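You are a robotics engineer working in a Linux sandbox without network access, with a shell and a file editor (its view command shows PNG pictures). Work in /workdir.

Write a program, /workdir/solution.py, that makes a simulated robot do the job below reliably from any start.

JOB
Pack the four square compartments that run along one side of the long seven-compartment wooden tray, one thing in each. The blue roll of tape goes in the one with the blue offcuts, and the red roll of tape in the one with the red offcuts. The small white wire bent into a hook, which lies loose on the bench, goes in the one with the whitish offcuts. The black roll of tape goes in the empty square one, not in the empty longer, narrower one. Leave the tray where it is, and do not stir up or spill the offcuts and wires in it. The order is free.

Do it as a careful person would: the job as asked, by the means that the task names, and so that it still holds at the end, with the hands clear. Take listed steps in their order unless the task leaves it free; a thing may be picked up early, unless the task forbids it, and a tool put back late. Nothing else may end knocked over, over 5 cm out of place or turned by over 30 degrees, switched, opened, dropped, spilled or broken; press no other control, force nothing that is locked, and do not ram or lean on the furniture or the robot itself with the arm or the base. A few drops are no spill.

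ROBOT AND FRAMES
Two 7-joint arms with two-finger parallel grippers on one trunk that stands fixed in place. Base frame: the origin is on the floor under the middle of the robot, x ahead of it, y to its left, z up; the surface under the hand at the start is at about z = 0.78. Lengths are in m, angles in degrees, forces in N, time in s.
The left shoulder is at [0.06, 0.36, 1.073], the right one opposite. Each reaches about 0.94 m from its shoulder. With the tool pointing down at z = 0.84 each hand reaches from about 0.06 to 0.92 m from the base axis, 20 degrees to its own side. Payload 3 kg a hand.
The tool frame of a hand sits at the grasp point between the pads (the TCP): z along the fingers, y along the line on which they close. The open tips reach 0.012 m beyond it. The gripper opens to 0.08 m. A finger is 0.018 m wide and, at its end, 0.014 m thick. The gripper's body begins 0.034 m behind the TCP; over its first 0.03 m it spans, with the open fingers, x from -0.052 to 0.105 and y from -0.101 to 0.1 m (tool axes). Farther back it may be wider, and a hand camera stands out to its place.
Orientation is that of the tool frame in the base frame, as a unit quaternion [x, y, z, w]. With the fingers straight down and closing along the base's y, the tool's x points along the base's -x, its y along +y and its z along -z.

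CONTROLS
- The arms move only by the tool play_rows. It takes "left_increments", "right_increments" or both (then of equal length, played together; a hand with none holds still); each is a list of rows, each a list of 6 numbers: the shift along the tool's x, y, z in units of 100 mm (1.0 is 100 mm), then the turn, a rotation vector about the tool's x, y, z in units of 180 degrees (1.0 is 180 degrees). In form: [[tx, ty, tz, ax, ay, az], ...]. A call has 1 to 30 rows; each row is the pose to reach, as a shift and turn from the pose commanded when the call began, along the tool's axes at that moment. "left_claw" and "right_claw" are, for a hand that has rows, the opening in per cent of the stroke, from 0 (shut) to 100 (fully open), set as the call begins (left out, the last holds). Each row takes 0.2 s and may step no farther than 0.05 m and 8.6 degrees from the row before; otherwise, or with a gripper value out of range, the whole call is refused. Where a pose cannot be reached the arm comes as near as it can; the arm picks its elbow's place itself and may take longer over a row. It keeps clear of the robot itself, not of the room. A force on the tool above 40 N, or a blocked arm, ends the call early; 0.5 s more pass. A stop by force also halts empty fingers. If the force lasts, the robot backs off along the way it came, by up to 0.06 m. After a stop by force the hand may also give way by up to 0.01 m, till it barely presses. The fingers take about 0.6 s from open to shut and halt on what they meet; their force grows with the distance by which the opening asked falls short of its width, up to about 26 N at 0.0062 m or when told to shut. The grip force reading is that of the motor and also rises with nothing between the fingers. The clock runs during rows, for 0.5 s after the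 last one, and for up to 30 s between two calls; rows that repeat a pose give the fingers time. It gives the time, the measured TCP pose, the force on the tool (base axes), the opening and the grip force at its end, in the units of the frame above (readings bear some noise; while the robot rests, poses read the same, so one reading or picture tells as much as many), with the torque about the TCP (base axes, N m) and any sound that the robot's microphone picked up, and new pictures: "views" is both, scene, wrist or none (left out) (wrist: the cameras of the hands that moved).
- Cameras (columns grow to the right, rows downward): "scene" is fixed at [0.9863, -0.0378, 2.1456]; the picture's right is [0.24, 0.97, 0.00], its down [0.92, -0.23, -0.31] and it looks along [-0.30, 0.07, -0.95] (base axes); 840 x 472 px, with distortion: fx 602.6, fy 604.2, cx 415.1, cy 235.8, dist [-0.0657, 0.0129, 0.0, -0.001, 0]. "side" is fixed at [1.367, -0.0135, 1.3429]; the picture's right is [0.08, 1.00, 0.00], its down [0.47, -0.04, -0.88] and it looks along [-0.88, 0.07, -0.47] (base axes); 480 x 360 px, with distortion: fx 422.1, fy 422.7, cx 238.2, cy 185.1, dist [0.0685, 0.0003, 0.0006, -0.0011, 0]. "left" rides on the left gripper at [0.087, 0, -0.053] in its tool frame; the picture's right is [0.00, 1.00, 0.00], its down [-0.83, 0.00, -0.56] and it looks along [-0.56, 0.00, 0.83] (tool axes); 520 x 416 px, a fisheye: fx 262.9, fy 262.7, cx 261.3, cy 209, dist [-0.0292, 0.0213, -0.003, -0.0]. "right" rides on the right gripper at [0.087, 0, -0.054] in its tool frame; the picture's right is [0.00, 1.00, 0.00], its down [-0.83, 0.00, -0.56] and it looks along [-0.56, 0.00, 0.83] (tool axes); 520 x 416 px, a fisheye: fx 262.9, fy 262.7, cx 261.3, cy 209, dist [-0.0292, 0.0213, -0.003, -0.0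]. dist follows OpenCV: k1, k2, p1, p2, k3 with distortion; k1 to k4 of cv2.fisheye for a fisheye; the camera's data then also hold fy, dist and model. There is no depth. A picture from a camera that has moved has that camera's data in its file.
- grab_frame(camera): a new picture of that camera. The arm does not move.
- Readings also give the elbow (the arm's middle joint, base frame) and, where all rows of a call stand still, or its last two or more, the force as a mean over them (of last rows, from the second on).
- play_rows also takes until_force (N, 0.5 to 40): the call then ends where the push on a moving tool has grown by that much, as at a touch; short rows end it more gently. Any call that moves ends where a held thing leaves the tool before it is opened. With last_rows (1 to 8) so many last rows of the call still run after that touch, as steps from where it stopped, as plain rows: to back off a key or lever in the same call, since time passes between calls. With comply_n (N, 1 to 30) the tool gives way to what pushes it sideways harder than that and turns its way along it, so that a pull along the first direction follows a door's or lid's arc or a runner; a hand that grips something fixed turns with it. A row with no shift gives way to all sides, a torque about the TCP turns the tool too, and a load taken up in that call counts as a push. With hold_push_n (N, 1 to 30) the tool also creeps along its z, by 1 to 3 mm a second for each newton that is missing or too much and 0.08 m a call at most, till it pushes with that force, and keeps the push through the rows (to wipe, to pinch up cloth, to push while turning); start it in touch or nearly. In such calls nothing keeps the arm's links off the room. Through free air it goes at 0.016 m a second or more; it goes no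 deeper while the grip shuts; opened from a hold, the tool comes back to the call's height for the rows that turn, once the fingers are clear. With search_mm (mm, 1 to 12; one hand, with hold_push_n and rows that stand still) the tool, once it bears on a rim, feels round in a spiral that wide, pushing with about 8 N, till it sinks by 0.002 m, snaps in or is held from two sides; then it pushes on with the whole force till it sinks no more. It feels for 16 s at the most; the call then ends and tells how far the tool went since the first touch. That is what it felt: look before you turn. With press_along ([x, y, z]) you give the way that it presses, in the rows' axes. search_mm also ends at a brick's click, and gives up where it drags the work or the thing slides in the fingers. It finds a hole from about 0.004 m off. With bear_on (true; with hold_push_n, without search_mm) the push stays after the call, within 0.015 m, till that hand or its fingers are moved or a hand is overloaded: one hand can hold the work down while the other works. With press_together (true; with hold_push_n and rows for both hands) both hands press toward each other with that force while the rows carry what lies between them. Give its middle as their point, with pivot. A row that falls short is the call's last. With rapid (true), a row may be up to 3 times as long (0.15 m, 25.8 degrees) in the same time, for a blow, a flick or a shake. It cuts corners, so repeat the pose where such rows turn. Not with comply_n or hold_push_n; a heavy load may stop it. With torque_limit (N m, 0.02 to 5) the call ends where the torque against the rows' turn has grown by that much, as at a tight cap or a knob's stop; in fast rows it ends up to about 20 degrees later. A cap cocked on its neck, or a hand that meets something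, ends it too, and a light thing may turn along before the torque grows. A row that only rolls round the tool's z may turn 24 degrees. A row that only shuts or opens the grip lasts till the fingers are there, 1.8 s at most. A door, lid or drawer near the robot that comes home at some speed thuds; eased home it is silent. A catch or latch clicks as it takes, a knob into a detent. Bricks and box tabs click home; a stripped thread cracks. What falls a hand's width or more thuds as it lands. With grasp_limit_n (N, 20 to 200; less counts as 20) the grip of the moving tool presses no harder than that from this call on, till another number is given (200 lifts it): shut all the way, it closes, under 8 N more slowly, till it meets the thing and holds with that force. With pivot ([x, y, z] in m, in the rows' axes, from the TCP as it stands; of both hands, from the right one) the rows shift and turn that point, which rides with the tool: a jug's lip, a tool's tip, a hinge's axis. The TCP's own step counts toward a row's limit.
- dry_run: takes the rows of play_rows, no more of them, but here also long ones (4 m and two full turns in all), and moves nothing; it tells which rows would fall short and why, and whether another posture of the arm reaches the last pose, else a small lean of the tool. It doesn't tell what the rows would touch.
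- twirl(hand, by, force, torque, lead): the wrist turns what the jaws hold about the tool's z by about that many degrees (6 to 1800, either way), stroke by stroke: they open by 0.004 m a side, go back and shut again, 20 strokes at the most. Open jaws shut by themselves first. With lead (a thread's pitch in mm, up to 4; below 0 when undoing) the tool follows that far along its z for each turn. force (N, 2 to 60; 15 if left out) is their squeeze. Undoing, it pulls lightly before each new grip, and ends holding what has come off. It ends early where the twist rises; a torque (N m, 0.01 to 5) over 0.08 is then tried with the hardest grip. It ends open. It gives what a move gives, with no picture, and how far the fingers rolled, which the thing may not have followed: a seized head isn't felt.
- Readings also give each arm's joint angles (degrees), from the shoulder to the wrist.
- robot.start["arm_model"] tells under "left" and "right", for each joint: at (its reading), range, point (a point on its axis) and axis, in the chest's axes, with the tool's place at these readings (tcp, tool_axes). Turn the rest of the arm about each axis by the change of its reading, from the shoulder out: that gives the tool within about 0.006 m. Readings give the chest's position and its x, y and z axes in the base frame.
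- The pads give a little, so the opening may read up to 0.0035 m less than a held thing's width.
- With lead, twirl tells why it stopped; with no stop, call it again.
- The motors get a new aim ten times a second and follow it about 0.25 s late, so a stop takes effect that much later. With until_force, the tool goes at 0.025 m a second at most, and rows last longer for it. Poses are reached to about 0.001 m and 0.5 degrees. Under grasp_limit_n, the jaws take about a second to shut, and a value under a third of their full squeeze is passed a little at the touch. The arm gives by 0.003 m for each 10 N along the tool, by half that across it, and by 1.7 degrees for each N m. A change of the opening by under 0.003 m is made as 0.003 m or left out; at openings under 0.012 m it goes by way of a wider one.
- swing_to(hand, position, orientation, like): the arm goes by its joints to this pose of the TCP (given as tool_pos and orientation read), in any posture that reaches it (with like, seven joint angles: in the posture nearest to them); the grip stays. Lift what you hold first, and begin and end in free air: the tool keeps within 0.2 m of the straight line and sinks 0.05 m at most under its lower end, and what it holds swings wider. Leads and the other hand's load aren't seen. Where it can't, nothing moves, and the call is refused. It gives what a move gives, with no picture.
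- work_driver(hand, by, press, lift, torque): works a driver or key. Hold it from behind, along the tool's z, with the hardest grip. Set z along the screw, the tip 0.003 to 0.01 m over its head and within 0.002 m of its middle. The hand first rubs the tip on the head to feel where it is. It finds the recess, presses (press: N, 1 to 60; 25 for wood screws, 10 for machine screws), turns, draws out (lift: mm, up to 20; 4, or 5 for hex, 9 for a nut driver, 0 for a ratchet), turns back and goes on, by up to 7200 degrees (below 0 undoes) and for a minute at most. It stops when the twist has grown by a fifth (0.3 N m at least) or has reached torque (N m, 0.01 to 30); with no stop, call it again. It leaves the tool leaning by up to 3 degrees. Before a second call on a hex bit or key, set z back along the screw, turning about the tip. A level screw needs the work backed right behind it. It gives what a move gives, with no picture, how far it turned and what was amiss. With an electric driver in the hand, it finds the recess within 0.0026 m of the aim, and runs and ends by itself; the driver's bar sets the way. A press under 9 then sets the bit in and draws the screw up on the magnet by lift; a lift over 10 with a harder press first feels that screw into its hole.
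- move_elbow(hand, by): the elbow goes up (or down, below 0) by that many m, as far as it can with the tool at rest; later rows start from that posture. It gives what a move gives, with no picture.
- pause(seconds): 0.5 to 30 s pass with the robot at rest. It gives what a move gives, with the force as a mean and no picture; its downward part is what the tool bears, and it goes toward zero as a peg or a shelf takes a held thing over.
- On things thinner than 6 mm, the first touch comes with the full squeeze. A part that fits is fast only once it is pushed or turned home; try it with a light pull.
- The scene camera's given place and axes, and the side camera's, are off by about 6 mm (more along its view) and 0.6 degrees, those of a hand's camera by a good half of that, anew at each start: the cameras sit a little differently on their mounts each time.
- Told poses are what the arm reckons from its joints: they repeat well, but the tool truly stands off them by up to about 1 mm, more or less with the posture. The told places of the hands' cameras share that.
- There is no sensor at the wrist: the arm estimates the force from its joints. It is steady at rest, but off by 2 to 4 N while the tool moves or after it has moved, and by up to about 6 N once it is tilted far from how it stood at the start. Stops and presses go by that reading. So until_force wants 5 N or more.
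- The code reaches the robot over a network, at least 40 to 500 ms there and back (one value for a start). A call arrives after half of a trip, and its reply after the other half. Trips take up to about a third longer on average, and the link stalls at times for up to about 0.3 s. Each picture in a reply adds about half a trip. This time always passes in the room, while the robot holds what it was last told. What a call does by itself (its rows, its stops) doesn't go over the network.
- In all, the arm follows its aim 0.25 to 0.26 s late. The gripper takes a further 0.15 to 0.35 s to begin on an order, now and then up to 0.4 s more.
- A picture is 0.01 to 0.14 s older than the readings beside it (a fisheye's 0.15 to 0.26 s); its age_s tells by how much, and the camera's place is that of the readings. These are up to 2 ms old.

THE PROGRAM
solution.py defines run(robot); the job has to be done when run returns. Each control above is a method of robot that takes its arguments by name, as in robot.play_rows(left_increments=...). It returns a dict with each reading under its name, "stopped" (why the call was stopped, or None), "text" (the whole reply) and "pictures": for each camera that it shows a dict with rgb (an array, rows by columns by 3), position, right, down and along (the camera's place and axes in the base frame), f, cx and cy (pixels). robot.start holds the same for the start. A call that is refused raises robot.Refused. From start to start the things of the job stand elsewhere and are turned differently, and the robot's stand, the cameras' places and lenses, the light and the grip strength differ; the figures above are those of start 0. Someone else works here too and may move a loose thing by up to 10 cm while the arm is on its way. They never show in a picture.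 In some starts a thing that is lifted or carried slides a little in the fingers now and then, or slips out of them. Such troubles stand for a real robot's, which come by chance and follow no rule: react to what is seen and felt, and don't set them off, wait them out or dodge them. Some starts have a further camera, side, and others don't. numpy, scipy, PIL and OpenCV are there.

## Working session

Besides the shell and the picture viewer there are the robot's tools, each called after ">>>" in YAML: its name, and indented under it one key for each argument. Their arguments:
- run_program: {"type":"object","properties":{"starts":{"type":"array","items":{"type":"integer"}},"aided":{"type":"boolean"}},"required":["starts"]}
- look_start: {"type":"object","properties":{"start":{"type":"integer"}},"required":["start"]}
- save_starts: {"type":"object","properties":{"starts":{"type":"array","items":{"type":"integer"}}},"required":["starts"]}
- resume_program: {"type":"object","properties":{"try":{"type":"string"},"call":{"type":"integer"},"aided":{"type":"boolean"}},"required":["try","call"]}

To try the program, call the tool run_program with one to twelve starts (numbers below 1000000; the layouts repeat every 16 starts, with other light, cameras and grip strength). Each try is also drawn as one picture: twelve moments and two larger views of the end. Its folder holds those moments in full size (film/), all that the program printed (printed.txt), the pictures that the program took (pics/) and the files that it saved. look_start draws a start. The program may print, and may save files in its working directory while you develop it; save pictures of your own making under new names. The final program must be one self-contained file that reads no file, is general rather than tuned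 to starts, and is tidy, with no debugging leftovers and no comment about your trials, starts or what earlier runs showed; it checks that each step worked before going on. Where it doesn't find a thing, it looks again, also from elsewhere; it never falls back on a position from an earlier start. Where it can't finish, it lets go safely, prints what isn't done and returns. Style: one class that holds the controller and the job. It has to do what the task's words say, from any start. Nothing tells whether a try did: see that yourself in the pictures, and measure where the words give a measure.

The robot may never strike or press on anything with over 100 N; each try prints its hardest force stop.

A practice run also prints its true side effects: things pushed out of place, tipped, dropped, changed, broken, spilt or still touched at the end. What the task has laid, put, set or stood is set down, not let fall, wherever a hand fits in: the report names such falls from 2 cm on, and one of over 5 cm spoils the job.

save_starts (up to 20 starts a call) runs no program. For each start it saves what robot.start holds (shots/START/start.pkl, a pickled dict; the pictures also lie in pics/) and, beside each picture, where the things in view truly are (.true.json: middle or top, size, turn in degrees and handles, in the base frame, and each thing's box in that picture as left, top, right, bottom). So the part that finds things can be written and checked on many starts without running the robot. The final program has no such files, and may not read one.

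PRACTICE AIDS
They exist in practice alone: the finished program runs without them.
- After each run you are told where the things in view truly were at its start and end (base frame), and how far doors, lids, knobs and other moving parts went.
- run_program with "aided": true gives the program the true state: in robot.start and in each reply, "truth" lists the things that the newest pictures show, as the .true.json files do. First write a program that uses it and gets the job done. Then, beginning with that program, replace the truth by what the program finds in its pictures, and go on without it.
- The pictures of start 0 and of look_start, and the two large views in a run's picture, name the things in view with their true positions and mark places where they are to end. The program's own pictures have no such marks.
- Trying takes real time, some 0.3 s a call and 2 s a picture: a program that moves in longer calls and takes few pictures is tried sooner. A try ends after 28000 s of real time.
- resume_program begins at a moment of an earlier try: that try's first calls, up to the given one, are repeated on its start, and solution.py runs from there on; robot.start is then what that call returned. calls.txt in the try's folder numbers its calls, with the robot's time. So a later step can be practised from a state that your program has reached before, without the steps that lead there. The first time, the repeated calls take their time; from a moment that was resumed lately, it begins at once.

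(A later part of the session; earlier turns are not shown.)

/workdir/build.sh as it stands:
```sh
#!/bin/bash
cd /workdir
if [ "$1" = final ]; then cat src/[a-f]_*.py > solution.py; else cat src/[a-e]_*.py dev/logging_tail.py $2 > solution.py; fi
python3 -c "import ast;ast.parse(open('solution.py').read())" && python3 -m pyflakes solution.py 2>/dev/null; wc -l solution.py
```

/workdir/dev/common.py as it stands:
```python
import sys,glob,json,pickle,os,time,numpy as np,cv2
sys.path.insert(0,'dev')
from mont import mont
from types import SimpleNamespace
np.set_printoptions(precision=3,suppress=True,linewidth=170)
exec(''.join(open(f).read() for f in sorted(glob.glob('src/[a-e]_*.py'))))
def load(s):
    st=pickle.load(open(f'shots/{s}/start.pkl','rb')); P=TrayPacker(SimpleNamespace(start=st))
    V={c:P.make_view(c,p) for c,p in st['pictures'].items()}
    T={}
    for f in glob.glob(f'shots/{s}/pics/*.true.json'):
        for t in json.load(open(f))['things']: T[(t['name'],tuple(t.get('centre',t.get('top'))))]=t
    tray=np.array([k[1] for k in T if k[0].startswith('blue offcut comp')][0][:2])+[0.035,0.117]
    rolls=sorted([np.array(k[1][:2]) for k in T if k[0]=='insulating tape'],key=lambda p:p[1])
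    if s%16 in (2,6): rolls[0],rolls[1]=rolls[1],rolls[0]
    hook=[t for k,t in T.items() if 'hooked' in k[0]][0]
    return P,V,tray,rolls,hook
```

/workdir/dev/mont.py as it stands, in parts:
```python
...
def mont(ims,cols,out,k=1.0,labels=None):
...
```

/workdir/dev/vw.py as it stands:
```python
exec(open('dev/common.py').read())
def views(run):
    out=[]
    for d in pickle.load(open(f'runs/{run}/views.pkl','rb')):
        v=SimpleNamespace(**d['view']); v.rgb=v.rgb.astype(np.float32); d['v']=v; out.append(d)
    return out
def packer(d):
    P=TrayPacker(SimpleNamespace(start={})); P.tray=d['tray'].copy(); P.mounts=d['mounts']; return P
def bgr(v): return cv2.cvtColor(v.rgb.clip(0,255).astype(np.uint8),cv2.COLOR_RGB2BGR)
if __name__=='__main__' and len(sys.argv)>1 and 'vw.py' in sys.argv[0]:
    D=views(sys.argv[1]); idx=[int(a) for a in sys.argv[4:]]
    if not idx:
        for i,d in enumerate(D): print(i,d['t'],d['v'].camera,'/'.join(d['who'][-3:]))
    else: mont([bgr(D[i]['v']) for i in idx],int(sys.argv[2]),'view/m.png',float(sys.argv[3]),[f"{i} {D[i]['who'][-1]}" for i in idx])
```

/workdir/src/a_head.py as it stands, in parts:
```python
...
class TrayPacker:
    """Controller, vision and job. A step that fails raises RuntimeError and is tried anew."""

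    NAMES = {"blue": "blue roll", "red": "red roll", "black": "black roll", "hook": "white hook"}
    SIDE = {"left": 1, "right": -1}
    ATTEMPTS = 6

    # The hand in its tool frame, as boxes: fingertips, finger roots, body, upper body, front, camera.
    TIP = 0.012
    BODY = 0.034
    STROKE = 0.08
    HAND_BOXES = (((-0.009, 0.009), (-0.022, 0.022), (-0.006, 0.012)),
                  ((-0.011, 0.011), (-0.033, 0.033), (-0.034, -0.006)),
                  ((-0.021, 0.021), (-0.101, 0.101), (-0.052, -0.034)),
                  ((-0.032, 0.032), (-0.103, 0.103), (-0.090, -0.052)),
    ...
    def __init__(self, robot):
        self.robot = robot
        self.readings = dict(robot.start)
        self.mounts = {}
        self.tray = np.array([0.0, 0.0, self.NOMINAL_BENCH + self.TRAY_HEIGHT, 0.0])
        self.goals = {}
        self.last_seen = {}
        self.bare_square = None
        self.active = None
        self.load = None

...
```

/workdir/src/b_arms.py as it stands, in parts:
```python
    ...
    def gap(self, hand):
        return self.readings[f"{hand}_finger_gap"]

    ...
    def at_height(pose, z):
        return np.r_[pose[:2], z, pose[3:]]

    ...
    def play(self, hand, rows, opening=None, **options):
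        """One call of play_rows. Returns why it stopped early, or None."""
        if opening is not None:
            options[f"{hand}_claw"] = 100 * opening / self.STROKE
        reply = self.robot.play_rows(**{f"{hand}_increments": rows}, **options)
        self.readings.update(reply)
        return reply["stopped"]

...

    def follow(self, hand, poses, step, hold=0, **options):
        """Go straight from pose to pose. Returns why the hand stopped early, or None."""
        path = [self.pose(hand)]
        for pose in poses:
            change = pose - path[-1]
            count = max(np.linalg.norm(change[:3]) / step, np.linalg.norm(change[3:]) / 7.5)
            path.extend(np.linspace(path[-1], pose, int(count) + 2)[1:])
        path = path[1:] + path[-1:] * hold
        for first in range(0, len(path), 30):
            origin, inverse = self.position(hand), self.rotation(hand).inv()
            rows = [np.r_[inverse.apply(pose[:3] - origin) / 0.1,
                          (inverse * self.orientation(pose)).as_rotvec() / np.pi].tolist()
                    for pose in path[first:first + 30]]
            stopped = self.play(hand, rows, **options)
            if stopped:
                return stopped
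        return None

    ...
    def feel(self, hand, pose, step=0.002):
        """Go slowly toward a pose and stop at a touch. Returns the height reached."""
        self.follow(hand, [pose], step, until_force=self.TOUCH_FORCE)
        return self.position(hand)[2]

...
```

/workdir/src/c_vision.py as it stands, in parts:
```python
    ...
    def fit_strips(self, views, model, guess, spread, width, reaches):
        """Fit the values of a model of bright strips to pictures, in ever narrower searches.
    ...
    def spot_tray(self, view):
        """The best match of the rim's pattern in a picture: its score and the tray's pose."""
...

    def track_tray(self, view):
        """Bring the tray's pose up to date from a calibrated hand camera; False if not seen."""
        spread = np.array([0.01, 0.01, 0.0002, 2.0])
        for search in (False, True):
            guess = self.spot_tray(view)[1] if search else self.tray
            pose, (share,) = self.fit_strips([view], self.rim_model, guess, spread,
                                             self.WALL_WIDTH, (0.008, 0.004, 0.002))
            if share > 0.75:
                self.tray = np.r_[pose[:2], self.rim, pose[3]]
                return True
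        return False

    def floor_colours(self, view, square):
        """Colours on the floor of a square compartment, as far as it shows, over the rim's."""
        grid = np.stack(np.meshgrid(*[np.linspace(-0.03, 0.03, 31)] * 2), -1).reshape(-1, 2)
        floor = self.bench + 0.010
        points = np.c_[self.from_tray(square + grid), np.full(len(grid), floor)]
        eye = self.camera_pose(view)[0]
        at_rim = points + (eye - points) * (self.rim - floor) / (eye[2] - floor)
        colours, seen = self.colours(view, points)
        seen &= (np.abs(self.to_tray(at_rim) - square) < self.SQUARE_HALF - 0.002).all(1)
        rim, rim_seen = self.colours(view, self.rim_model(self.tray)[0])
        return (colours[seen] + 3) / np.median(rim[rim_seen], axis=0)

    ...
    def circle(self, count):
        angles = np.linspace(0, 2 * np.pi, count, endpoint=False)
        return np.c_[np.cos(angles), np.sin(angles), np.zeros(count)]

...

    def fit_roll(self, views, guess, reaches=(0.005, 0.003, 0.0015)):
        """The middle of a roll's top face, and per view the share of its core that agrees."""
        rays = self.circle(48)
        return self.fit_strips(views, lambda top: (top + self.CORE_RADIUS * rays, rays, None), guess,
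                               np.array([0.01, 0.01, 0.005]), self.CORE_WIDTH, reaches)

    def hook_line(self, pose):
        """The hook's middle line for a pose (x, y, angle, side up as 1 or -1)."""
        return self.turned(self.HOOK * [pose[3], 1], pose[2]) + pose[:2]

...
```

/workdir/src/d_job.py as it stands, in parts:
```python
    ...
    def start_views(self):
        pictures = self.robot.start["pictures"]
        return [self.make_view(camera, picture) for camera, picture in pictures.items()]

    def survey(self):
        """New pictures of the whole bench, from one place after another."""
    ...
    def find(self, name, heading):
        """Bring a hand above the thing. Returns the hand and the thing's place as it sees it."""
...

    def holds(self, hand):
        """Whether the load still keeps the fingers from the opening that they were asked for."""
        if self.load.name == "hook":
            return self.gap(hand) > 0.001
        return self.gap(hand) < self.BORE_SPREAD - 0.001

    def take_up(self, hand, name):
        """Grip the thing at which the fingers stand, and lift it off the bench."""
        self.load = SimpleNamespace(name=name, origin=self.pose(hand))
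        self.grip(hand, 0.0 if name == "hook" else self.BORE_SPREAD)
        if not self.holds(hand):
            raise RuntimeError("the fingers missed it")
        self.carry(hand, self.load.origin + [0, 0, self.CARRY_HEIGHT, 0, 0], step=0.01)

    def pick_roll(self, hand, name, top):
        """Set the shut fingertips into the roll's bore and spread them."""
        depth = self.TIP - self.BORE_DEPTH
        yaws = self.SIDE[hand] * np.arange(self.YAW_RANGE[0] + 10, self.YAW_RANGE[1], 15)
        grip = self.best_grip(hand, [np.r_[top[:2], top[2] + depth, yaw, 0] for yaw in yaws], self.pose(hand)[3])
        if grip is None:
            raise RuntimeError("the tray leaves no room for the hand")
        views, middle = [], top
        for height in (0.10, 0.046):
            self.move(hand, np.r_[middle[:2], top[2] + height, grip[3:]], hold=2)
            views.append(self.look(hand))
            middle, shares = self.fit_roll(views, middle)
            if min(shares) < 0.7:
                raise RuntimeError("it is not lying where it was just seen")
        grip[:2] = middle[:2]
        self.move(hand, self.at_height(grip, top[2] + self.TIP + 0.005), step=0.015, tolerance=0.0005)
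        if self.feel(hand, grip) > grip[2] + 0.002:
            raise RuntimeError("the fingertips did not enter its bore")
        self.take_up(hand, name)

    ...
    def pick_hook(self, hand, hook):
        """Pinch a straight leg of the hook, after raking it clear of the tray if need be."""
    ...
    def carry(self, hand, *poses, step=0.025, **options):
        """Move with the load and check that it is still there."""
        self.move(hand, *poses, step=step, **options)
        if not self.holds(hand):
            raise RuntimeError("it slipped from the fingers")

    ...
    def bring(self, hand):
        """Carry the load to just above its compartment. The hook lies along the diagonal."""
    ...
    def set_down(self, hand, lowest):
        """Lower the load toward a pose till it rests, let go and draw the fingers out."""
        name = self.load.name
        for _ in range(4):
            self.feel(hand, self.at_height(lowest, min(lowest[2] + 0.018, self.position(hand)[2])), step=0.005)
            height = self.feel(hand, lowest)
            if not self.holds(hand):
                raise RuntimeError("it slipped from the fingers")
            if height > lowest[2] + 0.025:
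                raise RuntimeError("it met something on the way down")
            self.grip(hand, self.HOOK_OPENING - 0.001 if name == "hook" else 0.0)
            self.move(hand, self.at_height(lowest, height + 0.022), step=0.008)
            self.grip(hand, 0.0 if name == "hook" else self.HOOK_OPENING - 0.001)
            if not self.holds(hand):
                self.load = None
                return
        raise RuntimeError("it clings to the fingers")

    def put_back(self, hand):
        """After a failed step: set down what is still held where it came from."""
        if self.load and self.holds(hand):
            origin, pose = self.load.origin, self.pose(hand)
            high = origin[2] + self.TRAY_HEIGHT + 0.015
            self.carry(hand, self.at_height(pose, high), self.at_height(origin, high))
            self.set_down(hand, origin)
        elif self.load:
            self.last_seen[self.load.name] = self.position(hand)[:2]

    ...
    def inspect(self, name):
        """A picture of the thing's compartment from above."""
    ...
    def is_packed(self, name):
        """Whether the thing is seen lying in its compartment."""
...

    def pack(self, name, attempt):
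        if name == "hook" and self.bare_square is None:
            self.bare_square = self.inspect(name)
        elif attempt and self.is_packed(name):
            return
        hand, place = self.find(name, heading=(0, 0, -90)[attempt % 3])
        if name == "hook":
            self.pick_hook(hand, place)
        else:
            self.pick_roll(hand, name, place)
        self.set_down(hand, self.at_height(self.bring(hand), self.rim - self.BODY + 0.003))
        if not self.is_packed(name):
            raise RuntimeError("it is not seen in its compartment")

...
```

```bash
cd /workdir; for s in 67 70 78 79; do echo "## $s"; grep -B6 -A8 "FAILED" runs/011_start$s/log.txt | grep -v carry | cut -c1-150; done; echo; grep -h -E "added|calibrate" runs/011_*/log.txt | cut -c1-170; echo; grep -h "track_tray" runs/011_start70/log.txt | cut -c1-120
```

```text
## 67
[  32.5]   fit calibrate 5 [ 0.78   -0.05    0.8417  0.1043 -0.0032 -0.0027  0.008  -0.0012  0.0049  0.0014] [0.94 1.   0.98 1.   0.93 1.  ]
[  32.5] === pack blue 0
[  40.6]   fit track_tray 6 [ 0.7791 -0.0497  0.8417  0.2251] [1.]
[  40.6]   sight blue right [(0.92, [0.639, -0.272, 0.798])]
[  42.8]   fit fit_roll 7 [ 0.6383 -0.272   0.7989] [1.]
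[  44.8]   fit fit_roll 8 [ 0.6383 -0.272   0.7989] [1. 0.]
[  44.8] !!! FAILED blue roll
[  44.8] === pack red 0
[  47.8]   fit track_tray 9 [ 0.7796 -0.0497  0.8417  0.1313] [0.99]
[  47.8]   sight red right [(0.99, [0.575, -0.137, 0.798])]
[  50.0]   fit fit_roll 10 [ 0.5744 -0.137   0.7989] [1.]
[  52.1]   fit fit_roll 11 [ 0.5745 -0.137   0.7987] [1. 1.]
[  56.2] pick_roll/feel r [ 0.5745 -0.1365  0.801  -0.2294 -0.2294] gap 0.0 F [-0.1, 0.5, 2.1] 
[  62.1] take_up/grip r [ 0.5744 -0.1365  0.8005  0.3435 -0.2288] gap 0.0032 F [-0.6, 0.0, 0.7] 
## 70
[  29.5]   fit calibrate 5 [ 0.7297  0.0005  0.8432 -0.0078 -0.0002 -0.0008  0.0072 -0.0007  0.0034 -0.0012] [0.9  1.   0.99 1.   0.95 0.99]
[  29.5] === pack blue 0
[  37.2]   fit track_tray 6 [ 0.7303  0.0001  0.8433 -0.0335] [0.77]
[  37.2]   sight blue right [(0.91, [0.564, -0.189, 0.8])]
[  38.8]   fit fit_roll 7 [ 0.5644 -0.1898  0.8001] [1.]
[  40.3]   fit fit_roll 8 [ 0.5644 -0.1898  0.8001] [1. 0.]
[  40.3] !!! FAILED blue roll
[  40.3] === pack red 0
[  43.0]   fit track_tray 9 [ 0.73    0.0012  0.8433 -0.0426] [0.99]
[  43.0]   sight red right [(0.99, [0.734, -0.261, 0.8])]
[  45.9]   fit fit_roll 10 [ 0.7337 -0.2618  0.8001] [1.]
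[  47.4]   fit fit_roll 11 [ 0.7337 -0.2619  0.8   ] [1. 1.]
[  50.8] pick_roll/feel r [ 0.7334 -0.2617  0.8025 59.9027  0.2711] gap 0.0 F [0.1, 0.2, 1.3] 
[  56.6] take_up/grip r [ 0.7334 -0.2616  0.8028 59.9016 -0.2408] gap 0.0036 F [-0.2, 0.2, 1.4] 
## 78
[ 123.5]   fit calibrate 21 [ 0.7305 -0.0016  0.842   0.1004 -0.0039  0.0011 -0.0027 -0.0029  0.0026  0.0037] [0.96 0.99 0.96 0.93 0.99 0.99]
[ 131.1]   fit track_tray 22 [ 0.7312 -0.0014  0.8421  0.1521] [0.63]
[ 131.1]   fit track_tray 22 [ 0.7312 -0.0014  0.8421  0.1521] [0.63]
[ 131.1]   sight black left [(0.99, [0.552, 0.361, 0.799])]
[ 133.1]   fit fit_roll 23 [0.5521 0.3611 0.7991] [1.]
[ 134.6]   fit fit_roll 24 [0.5521 0.3611 0.7991] [1. 0.]
[ 134.6] !!! FAILED black roll
[ 134.6] === pack hook 0
[ 138.3]   fit track_tray 25 [ 0.7308 -0.0012  0.842   0.18  ] [0.97]
[ 140.8]   fit track_tray 26 [ 0.73   -0.0014  0.8423  0.2396] [0.9]
[ 140.8]   sight hook left [(0.93, [0.59, 0.131, 50.0, -1.0])]
[ 142.8]   sight hook left [(0.94, [0.594, 0.138, 70.0, 1.0])]
[ 142.8]   fit fit_hook 27 [ 0.5941  0.1379 72.3894] [1.]
[ 146.0] pick_hook/feel l [ 0.5887  0.1232  0.7973  0.6877 -0.1153] gap 0.014 F [-0.5, -1.0, 0.5] 
[ 147.9] pick_hook/feel l [ 0.5887  0.123   0.7922  0.6871 -0.1118] gap 0.014 F [-0.2, -0.1, 1.6] stopped in row 7 (left hand): the force on the tool 
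## 79
[  98.0] === pack black 0
[ 119.9]   fit calibrate 21 [ 0.7296 -0.0004  0.8427  0.028   0.0011  0.0015  0.0011  0.0013  0.0042 -0.0014] [0.98 1.   0.96 0.95 1.   1.  ]
[ 127.5]   fit track_tray 22 [ 0.7296 -0.0007  0.8428  0.0243] [1.]
[ 127.5]   sight black left [(0.99, [0.696, 0.256, 0.799])]
[ 130.2]   fit fit_roll 23 [0.6962 0.2574 0.7999] [1.]
[ 131.7]   fit fit_roll 24 [0.6962 0.2574 0.7999] [1. 0.]
[ 131.7] !!! FAILED black roll
[ 131.7] === pack hook 0
[ 135.0]   fit track_tray 25 [ 0.7296 -0.0004  0.8423  0.0307] [0.99]
[ 137.3]   fit track_tray 26 [ 0.7297 -0.0003  0.8425 -0.0167] [0.98]
[ 137.3]   sight hook left [(0.95, [0.604, 0.089, 10.0, 1.0])]
[ 141.8] rake_hook/feel l [ 0.6307  0.087   0.8009 -0.0394 19.8102] gap 0.0 F [1.2, 0.5, -0.1] 
[ 144.3] rake_hook/feel l [ 0.6317  0.0869  0.7944 -0.0197 19.8102] gap 0.0 F [-0.4, -1.8, 1.3] stopped in row 10 (left hand): the force on the tool c
[ 147.8] rake_hook/feel l [ 0.5576  0.0862  0.7945  0.0598 20.036 ] gap 0.0 F [1.2, 0.5, 0.6] 
[ 151.1]   sight hook left [(0.97, [0.543, 0.079, 60.0, 1.0])]

[  32.5]   fit calibrate 5 [ 0.78   -0.05    0.8417  0.1043 -0.0032 -0.0027  0.008  -0.0012  0.0049  0.0014] [0.94 1.   0.98 1.   0.93 1.  ]
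[ 106.2]   fit calibrate 19 [ 0.78   -0.0503  0.8431 -0.0204 -0.0026 -0.0054  0.0058 -0.0125  0.0012  0.0054] [0.88 1.   0.94 0.93 0.99 1.  ]
[ 210.6]   added white 171.5
[  29.5]   fit calibrate 5 [ 0.7297  0.0005  0.8432 -0.0078 -0.0002 -0.0008  0.0072 -0.0007  0.0034 -0.0012] [0.9  1.   0.99 1.   0.95 0.99]
[  96.8]   fit calibrate 19 [ 0.7301 -0.0002  0.8421  0.0894 -0.0025  0.002  -0.0032 -0.0035 -0.0038 -0.002 ] [0.96 0.98 0.95 0.94 1.   0.99]
[ 182.4]   added white 220.0
[  31.1]   fit calibrate 5 [ 0.68   -0.0004  0.8429 -0.0368 -0.0005 -0.0006  0.0015 -0.0021  0.0024  0.009 ] [0.96 1.   1.   1.   1.   0.99]
[ 125.3]   fit calibrate 21 [ 0.6798 -0.0003  0.8421 -0.0191  0.0005  0.0036 -0.0062  0.0028 -0.0004 -0.0061] [0.98 1.   0.96 0.97 1.   0.99]
[ 211.9]   added white 187.0
[  28.8]   fit calibrate 5 [ 0.7307 -0.0004  0.8428 -0.0143  0.0006 -0.0004 -0.0007  0.0047 -0.0051 -0.003 ] [0.99 0.97 0.99 0.96 0.96 0.99]
[ 123.5]   fit calibrate 21 [ 0.7305 -0.0016  0.842   0.1004 -0.0039  0.0011 -0.0027 -0.0029  0.0026  0.0037] [0.96 0.99 0.96 0.93 0.99 0.99]
[ 166.8]   added white 203.75
[  28.9]   fit calibrate 5 [ 0.7297 -0.0003  0.8417 -0.0526 -0.0022 -0.0038  0.0033 -0.0005  0.0036  0.0074] [0.92 1.   1.   0.99 1.   0.99]
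[ 119.9]   fit calibrate 21 [ 0.7296 -0.0004  0.8427  0.028   0.0011  0.0015  0.0011  0.0013  0.0042 -0.0014] [0.98 1.   0.96 0.95 1.   1.  ]
[ 177.6]   added white 128.0
[  30.2]   fit calibrate 5 [ 0.6801 -0.0499  0.8429 -0.027  -0.0009 -0.0053 -0.0028 -0.0018 -0.001  -0.0054] [0.94 1.   1.   0.98 1.   1.  ]
[ 128.1]   fit calibrate 21 [ 0.6802 -0.0506  0.8425  0.0339 -0.0027  0.0005  0.0017 -0.0031  0.0017  0.0002] [0.93 0.97 0.97 0.95 0.99 0.99]
[ 220.6]   added white 196.0

[  37.2]   fit track_tray 6 [ 0.7303  0.0001  0.8433 -0.0335] [0.77]
[  43.0]   fit track_tray 9 [ 0.73    0.0012  0.8433 -0.0426] [0.99]
[  64.1]   fit track_tray 12 [0.7295 0.0005 0.8431 0.0099] [0.83]
[  74.8]   fit track_tray 13 [ 0.7294  0.0007  0.8433 -0.0137] [1.]
[ 104.3]   fit track_tray 20 [ 0.7302 -0.0008  0.8418  0.0159] [0.95]
[ 126.0]   fit track_tray 23 [ 0.7299 -0.      0.8422  0.1266] [0.88]
[ 137.2]   fit track_tray 24 [ 0.7302 -0.0005  0.8419  0.1289] [0.96]
[ 139.4]   fit track_tray 25 [ 0.73   -0.0003  0.8421  0.1097] [0.98]
[ 141.8]   fit track_tray 26 [ 0.7299 -0.0002  0.8419  0.0486] [0.95]
[ 170.5]   fit track_tray 29 [ 0.7303 -0.0005  0.8424  0.0753] [1.]
[ 182.4]   fit track_tray 30 [ 0.7301 -0.0001  0.842   0.0959] [0.98]
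[ 191.0]   fit track_tray 31 [0.7298 0.0007 0.843  0.0202] [0.99]
[ 193.6]   fit track_tray 32 [ 0.7305  0.0008  0.843  -0.054 ] [0.76]
[ 211.1]   fit track_tray 35 [ 0.7298  0.0006  0.8431 -0.0794] [0.84]
[ 222.7]   fit track_tray 36 [ 0.7298  0.0005  0.843  -0.0147] [0.99]
```

View /workdir/runs/011_start70/film.png

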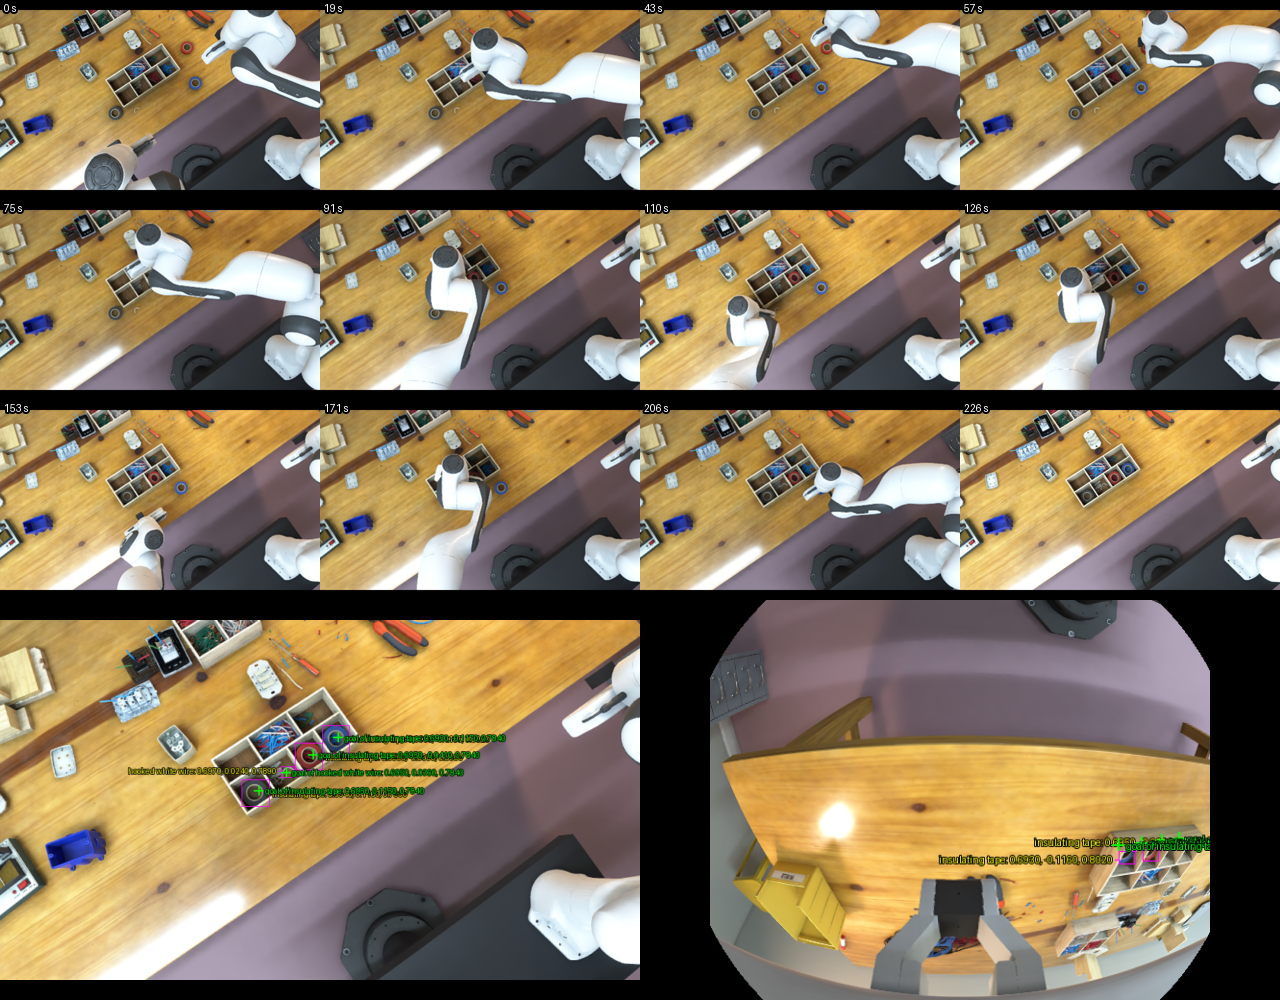

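```bash
cd /workdir && for s in 67 70 78 79; do echo "## $s"; grep -E "sight (blue|black)" runs/011_start$s/log.txt | cut -c1-150; done; cat > dev/t_mv.py <<'EOF'
exec(open('dev/vw.py').read())
ims=[];lab=[]
for s,idx in ((67,(7,8)),(70,(7,8)),(78,(23,24)),(79,(23,24))):
    D=views(f'011_start{s}')
    for i in idx: ims.append(bgr(D[i]['v'])); lab.append(f'{s}:{i}')
mont(ims,4,'view/m.png',0.7,lab)
EOF
python3 dev/t_mv.py
```

```text
## 67
[  40.6]   sight blue right [(0.92, [0.639, -0.272, 0.798])]
[ 114.1]   sight black left [(0.99, [0.746, 0.243, 0.8])]
[ 216.6]   sight blue right [(0.9, [0.658, -0.207, 0.8])]
## 70
[  37.2]   sight blue right [(0.91, [0.564, -0.189, 0.8])]
[ 104.3]   sight black left [(0.98, [0.66, 0.208, 0.799])]
[ 193.6]   sight blue right [(0.89, [0.584, -0.12, 0.799])]
## 78
[  36.5]   sight blue right [(0.94, [0.696, -0.378, 0.8])]
[ 131.1]   sight black left [(0.99, [0.552, 0.361, 0.799])]
[ 171.9]   sight black left [(0.99, [0.527, 0.269, 0.799])]
## 79
[  36.6]   sight blue right [(0.92, [0.584, -0.317, 0.798])]
[ 127.5]   sight black left [(0.99, [0.696, 0.256, 0.799])]
[ 182.0]   sight black left [(0.98, [0.772, 0.245, 0.799])]
```

View /workdir/view/m.png

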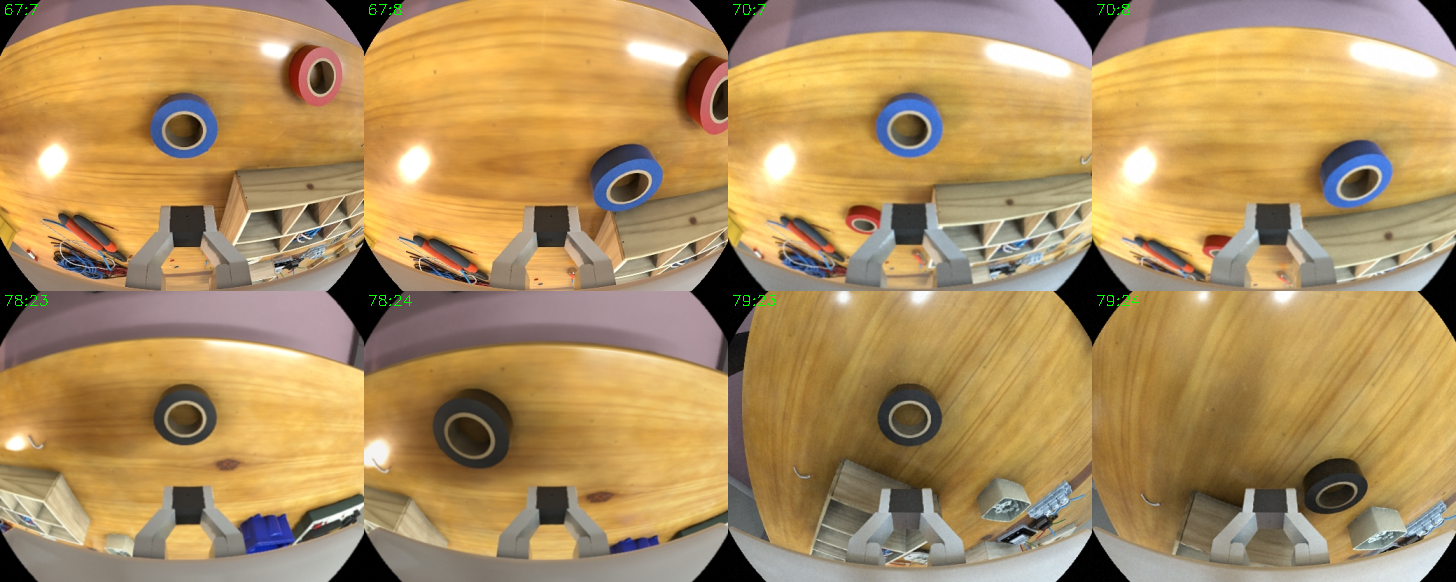

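```bash
cd /workdir && python3 - <<'EOF'
def sub(f,old,new):
    s=open(f).read(); assert s.count(old)==1,(f,old,s.count(old)); open(f,'w').write(s.replace(old,new))
def between(f,a,b,new):
    s=open(f).read(); i=s.index(a); j=s.index(b,i) if b else len(s); open(f,'w').write(s[:i]+new+s[j:])
H,A,V,J='src/a_head.py','src/b_arms.py','src/c_vision.py','src/d_job.py'
sub(H,"    ATTEMPTS = 6\n","    ROUNDS = 2\n    HEADINGS = (0, 0, -90, -45)\n")
sub(H,"        self.mounts = {}\n","        self.asked = {}\n        self.mounts = {}\n")
sub(A,"""            options[f"{hand}_claw"] = 100 * opening / self.STROKE
""","""            self.asked[hand] = opening
            options[f"{hand}_claw"] = 100 * opening / self.STROKE
""")
sub(A,"    def follow(",'''    def holds(self, hand):
        """Whether something keeps the fingers from the opening that they were asked for."""
        return abs(self.gap(hand) - self.asked[hand]) > 0.0012

    def follow(''')
between(J,"    def holds(","    def take_up(","")
between(V,"    def track_tray(","    def floor_colours(",'''    def fit_tray(self, view, guess):
        pose, (share,) = self.fit_strips([view], self.rim_model, guess, np.array([0.01, 0.01, 0.0002, 2]),
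                                         self.WALL_WIDTH, (0.008, 0.004, 0.002))
        return np.r_[pose[:2], self.rim, pose[3]], share

    def track_tray(self, view):
        """Bring the tray's pose up to date from a calibrated hand camera; False if not seen."""
        pose, share = self.fit_tray(view, self.tray)
        if share < 0.75:
            elsewhere, other_share = self.fit_tray(view, self.spot_tray(view)[1])
            if other_share > max(share + 0.1, 0.75):
                pose, share = elsewhere, other_share
        if share > 0.55:
            self.tray = pose
        return share > 0.55

''')
between(V,"    def fit_roll(","    def hook_line(",'''    def fit_roll(self, views, guess):
        """The middle of a roll's top face, and the least share of its core that agrees in a view."""
        def model(values):
            rays = Rotation.from_rotvec([*values[3:], 0], degrees=True).apply(self.circle(48))
            return values[:3] + self.CORE_RADIUS * rays, rays, None

        values, shares = self.fit_strips(views, model, np.r_[guess, 0, 0], np.array([0.01, 0.01, 0.005, 1, 1]),
                                         self.CORE_WIDTH, (0.005, 0.003, 0.0015))
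        return values[:3], min(shares)

''')
sub(J,"""            middle, shares = self.fit_roll(views, middle)
            if min(shares) < 0.7:""","""            middle, share = self.fit_roll(views, middle)
            if share < 0.7:""")
sub(J,"            height = self.feel(hand, lowest)\n","            height = self.feel(hand, lowest, step=0.001)\n")
between(J,"    def pack(",None,'''    def pack(self, name, heading):
        """Find the thing, take it to its compartment and see that it lies there."""
        if name == "hook" and self.bare_square is None:
            self.bare_square = self.inspect(name)
        if name in self.lifted and self.is_packed(name):
            return
        hand, place = self.find(name, heading)
        if name == "hook":
            self.pick_hook(hand, place)
        else:
            self.pick_roll(hand, name, place)
        self.set_down(hand, self.at_height(self.bring(hand), self.rim - self.BODY + 0.003))
        if not self.is_packed(name):
            raise RuntimeError("it is not seen in its compartment")

    def succeeds(self, what, step, *arguments):
        """Run a step. If it fails, say why and let go of what the hand holds."""
        try:
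            step(*arguments)
            return True
        except (RuntimeError, self.robot.Refused) as error:
            print(f"{what}: {error}")
        if self.load and step != self.put_back:
            self.succeeds("putting it back", self.put_back, self.active)
            self.load = None
        return False

    def run(self):
        left = list(self.NAMES)
        if not self.succeeds("tray", self.get_bearings, self.start_views()):
            self.succeeds("survey", lambda: any(
                self.succeeds("tray", self.get_bearings, [view]) for view in self.survey()))
        for _ in range(self.ROUNDS if self.goals else 0):
            left = [name for name in left if not any(
                self.succeeds(self.NAMES[name], self.pack, name, heading) for heading in self.HEADINGS)]
        for hand in self.SIDE:
            self.succeeds("parking", self.park, hand)
        print("Not done: " + ", ".join(self.NAMES[name] for name in left) if left else "All four are packed.")
''')
sub(J,"        self.carry(hand, self.load.origin + [0, 0","        self.lifted.add(name)\n        self.carry(hand, self.load.origin + [0, 0")
sub(J,"        if self.load and self.holds(hand):","        if self.holds(hand):")
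sub(J,"        elif self.load:\n","        else:\n")
sub(H,"        self.bare_square = None\n","        self.lifted = set()\n        self.bare_square = None\n")
EOF
./build.sh dev; cat > dev/t_refit.py <<'EOF'
exec(open('dev/vw.py').read())
for run in sys.argv[1:]:
    D=views(run); idx=[i for i,d in enumerate(D) if d['who'][-1]=='pick_roll']
    for i in idx[::2]:
        d=D[i+1]; P=packer(d); g=np.r_[d['v'].tool[0][:2],P.bench+0.019]
        rays=P.circle(48)
        old=P.fit_strips([D[i]['v'],d['v']],lambda top:(top+P.CORE_RADIUS*rays,rays,None),g,np.array([0.01,0.01,0.005]),P.CORE_WIDTH,(0.005,0.003,0.0015))
        new=P.fit_roll([D[i]['v'],d['v']],g); print(run,i,(new[0]-old[0])*1000,round(new[1],2),(new[0]-g)*1000)
EOF
python3 dev/t_refit.py 011_start67 011_start76 011_start79; grep -h -B1 -A0 "track_tray" runs/011_*/log.txt | grep -A1 "carry/move" | grep track | awk '{print $NF}' | sort | tr '\n' ' '
```

```text
922 solution.py
011_start67 7 [-0.007  0.001  0.013] 0.0 [ 0.6   -0.435  0.412]
011_start67 10 [ 0.03   0.001 -0.04 ] 1.0 [0.394 1.268 0.168]
011_start67 21 [ 0.065  0.001 -0.085] 1.0 [ 0.034 -0.629  0.014]
011_start67 33 [-0.031 -0.007 -0.055] 0.83 [-0.151  0.051 -1.014]
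011_start76 7 [-0.135  0.     0.198] 1.0 [-0.115 -0.187  0.633]
011_start76 12 [ 0.033  0.    -0.048] 1.0 [0.297 0.242 0.057]
011_start76 23 [ 0.195 -0.006 -0.295] 1.0 [ 0.75  -0.124 -0.165]
011_start79 7 [ 0.009  0.004 -0.01 ] 1.0 [0.757 0.281 0.307]
011_start79 12 [-0.069  0.003  0.093] 1.0 [ 0.062 -0.573  0.58 ]
011_start79 23 [ 0.039 -0.053 -0.131] 0.0 [0.232 0.222 0.363]
011_start79 33 [ 0.055 -0.304 -0.451] 1.0 [-0.288 -0.493 -0.571]
[0.82] [0.83] [0.83] [0.84] [0.84] [0.84] [0.85] [0.86] [0.88] [0.88] [0.89] [0.89] [0.91] [0.92] [0.98] [0.99] [0.99] [0.99] [0.9] [0.9] [0.9] [0.9] [1.] [1.] 
```

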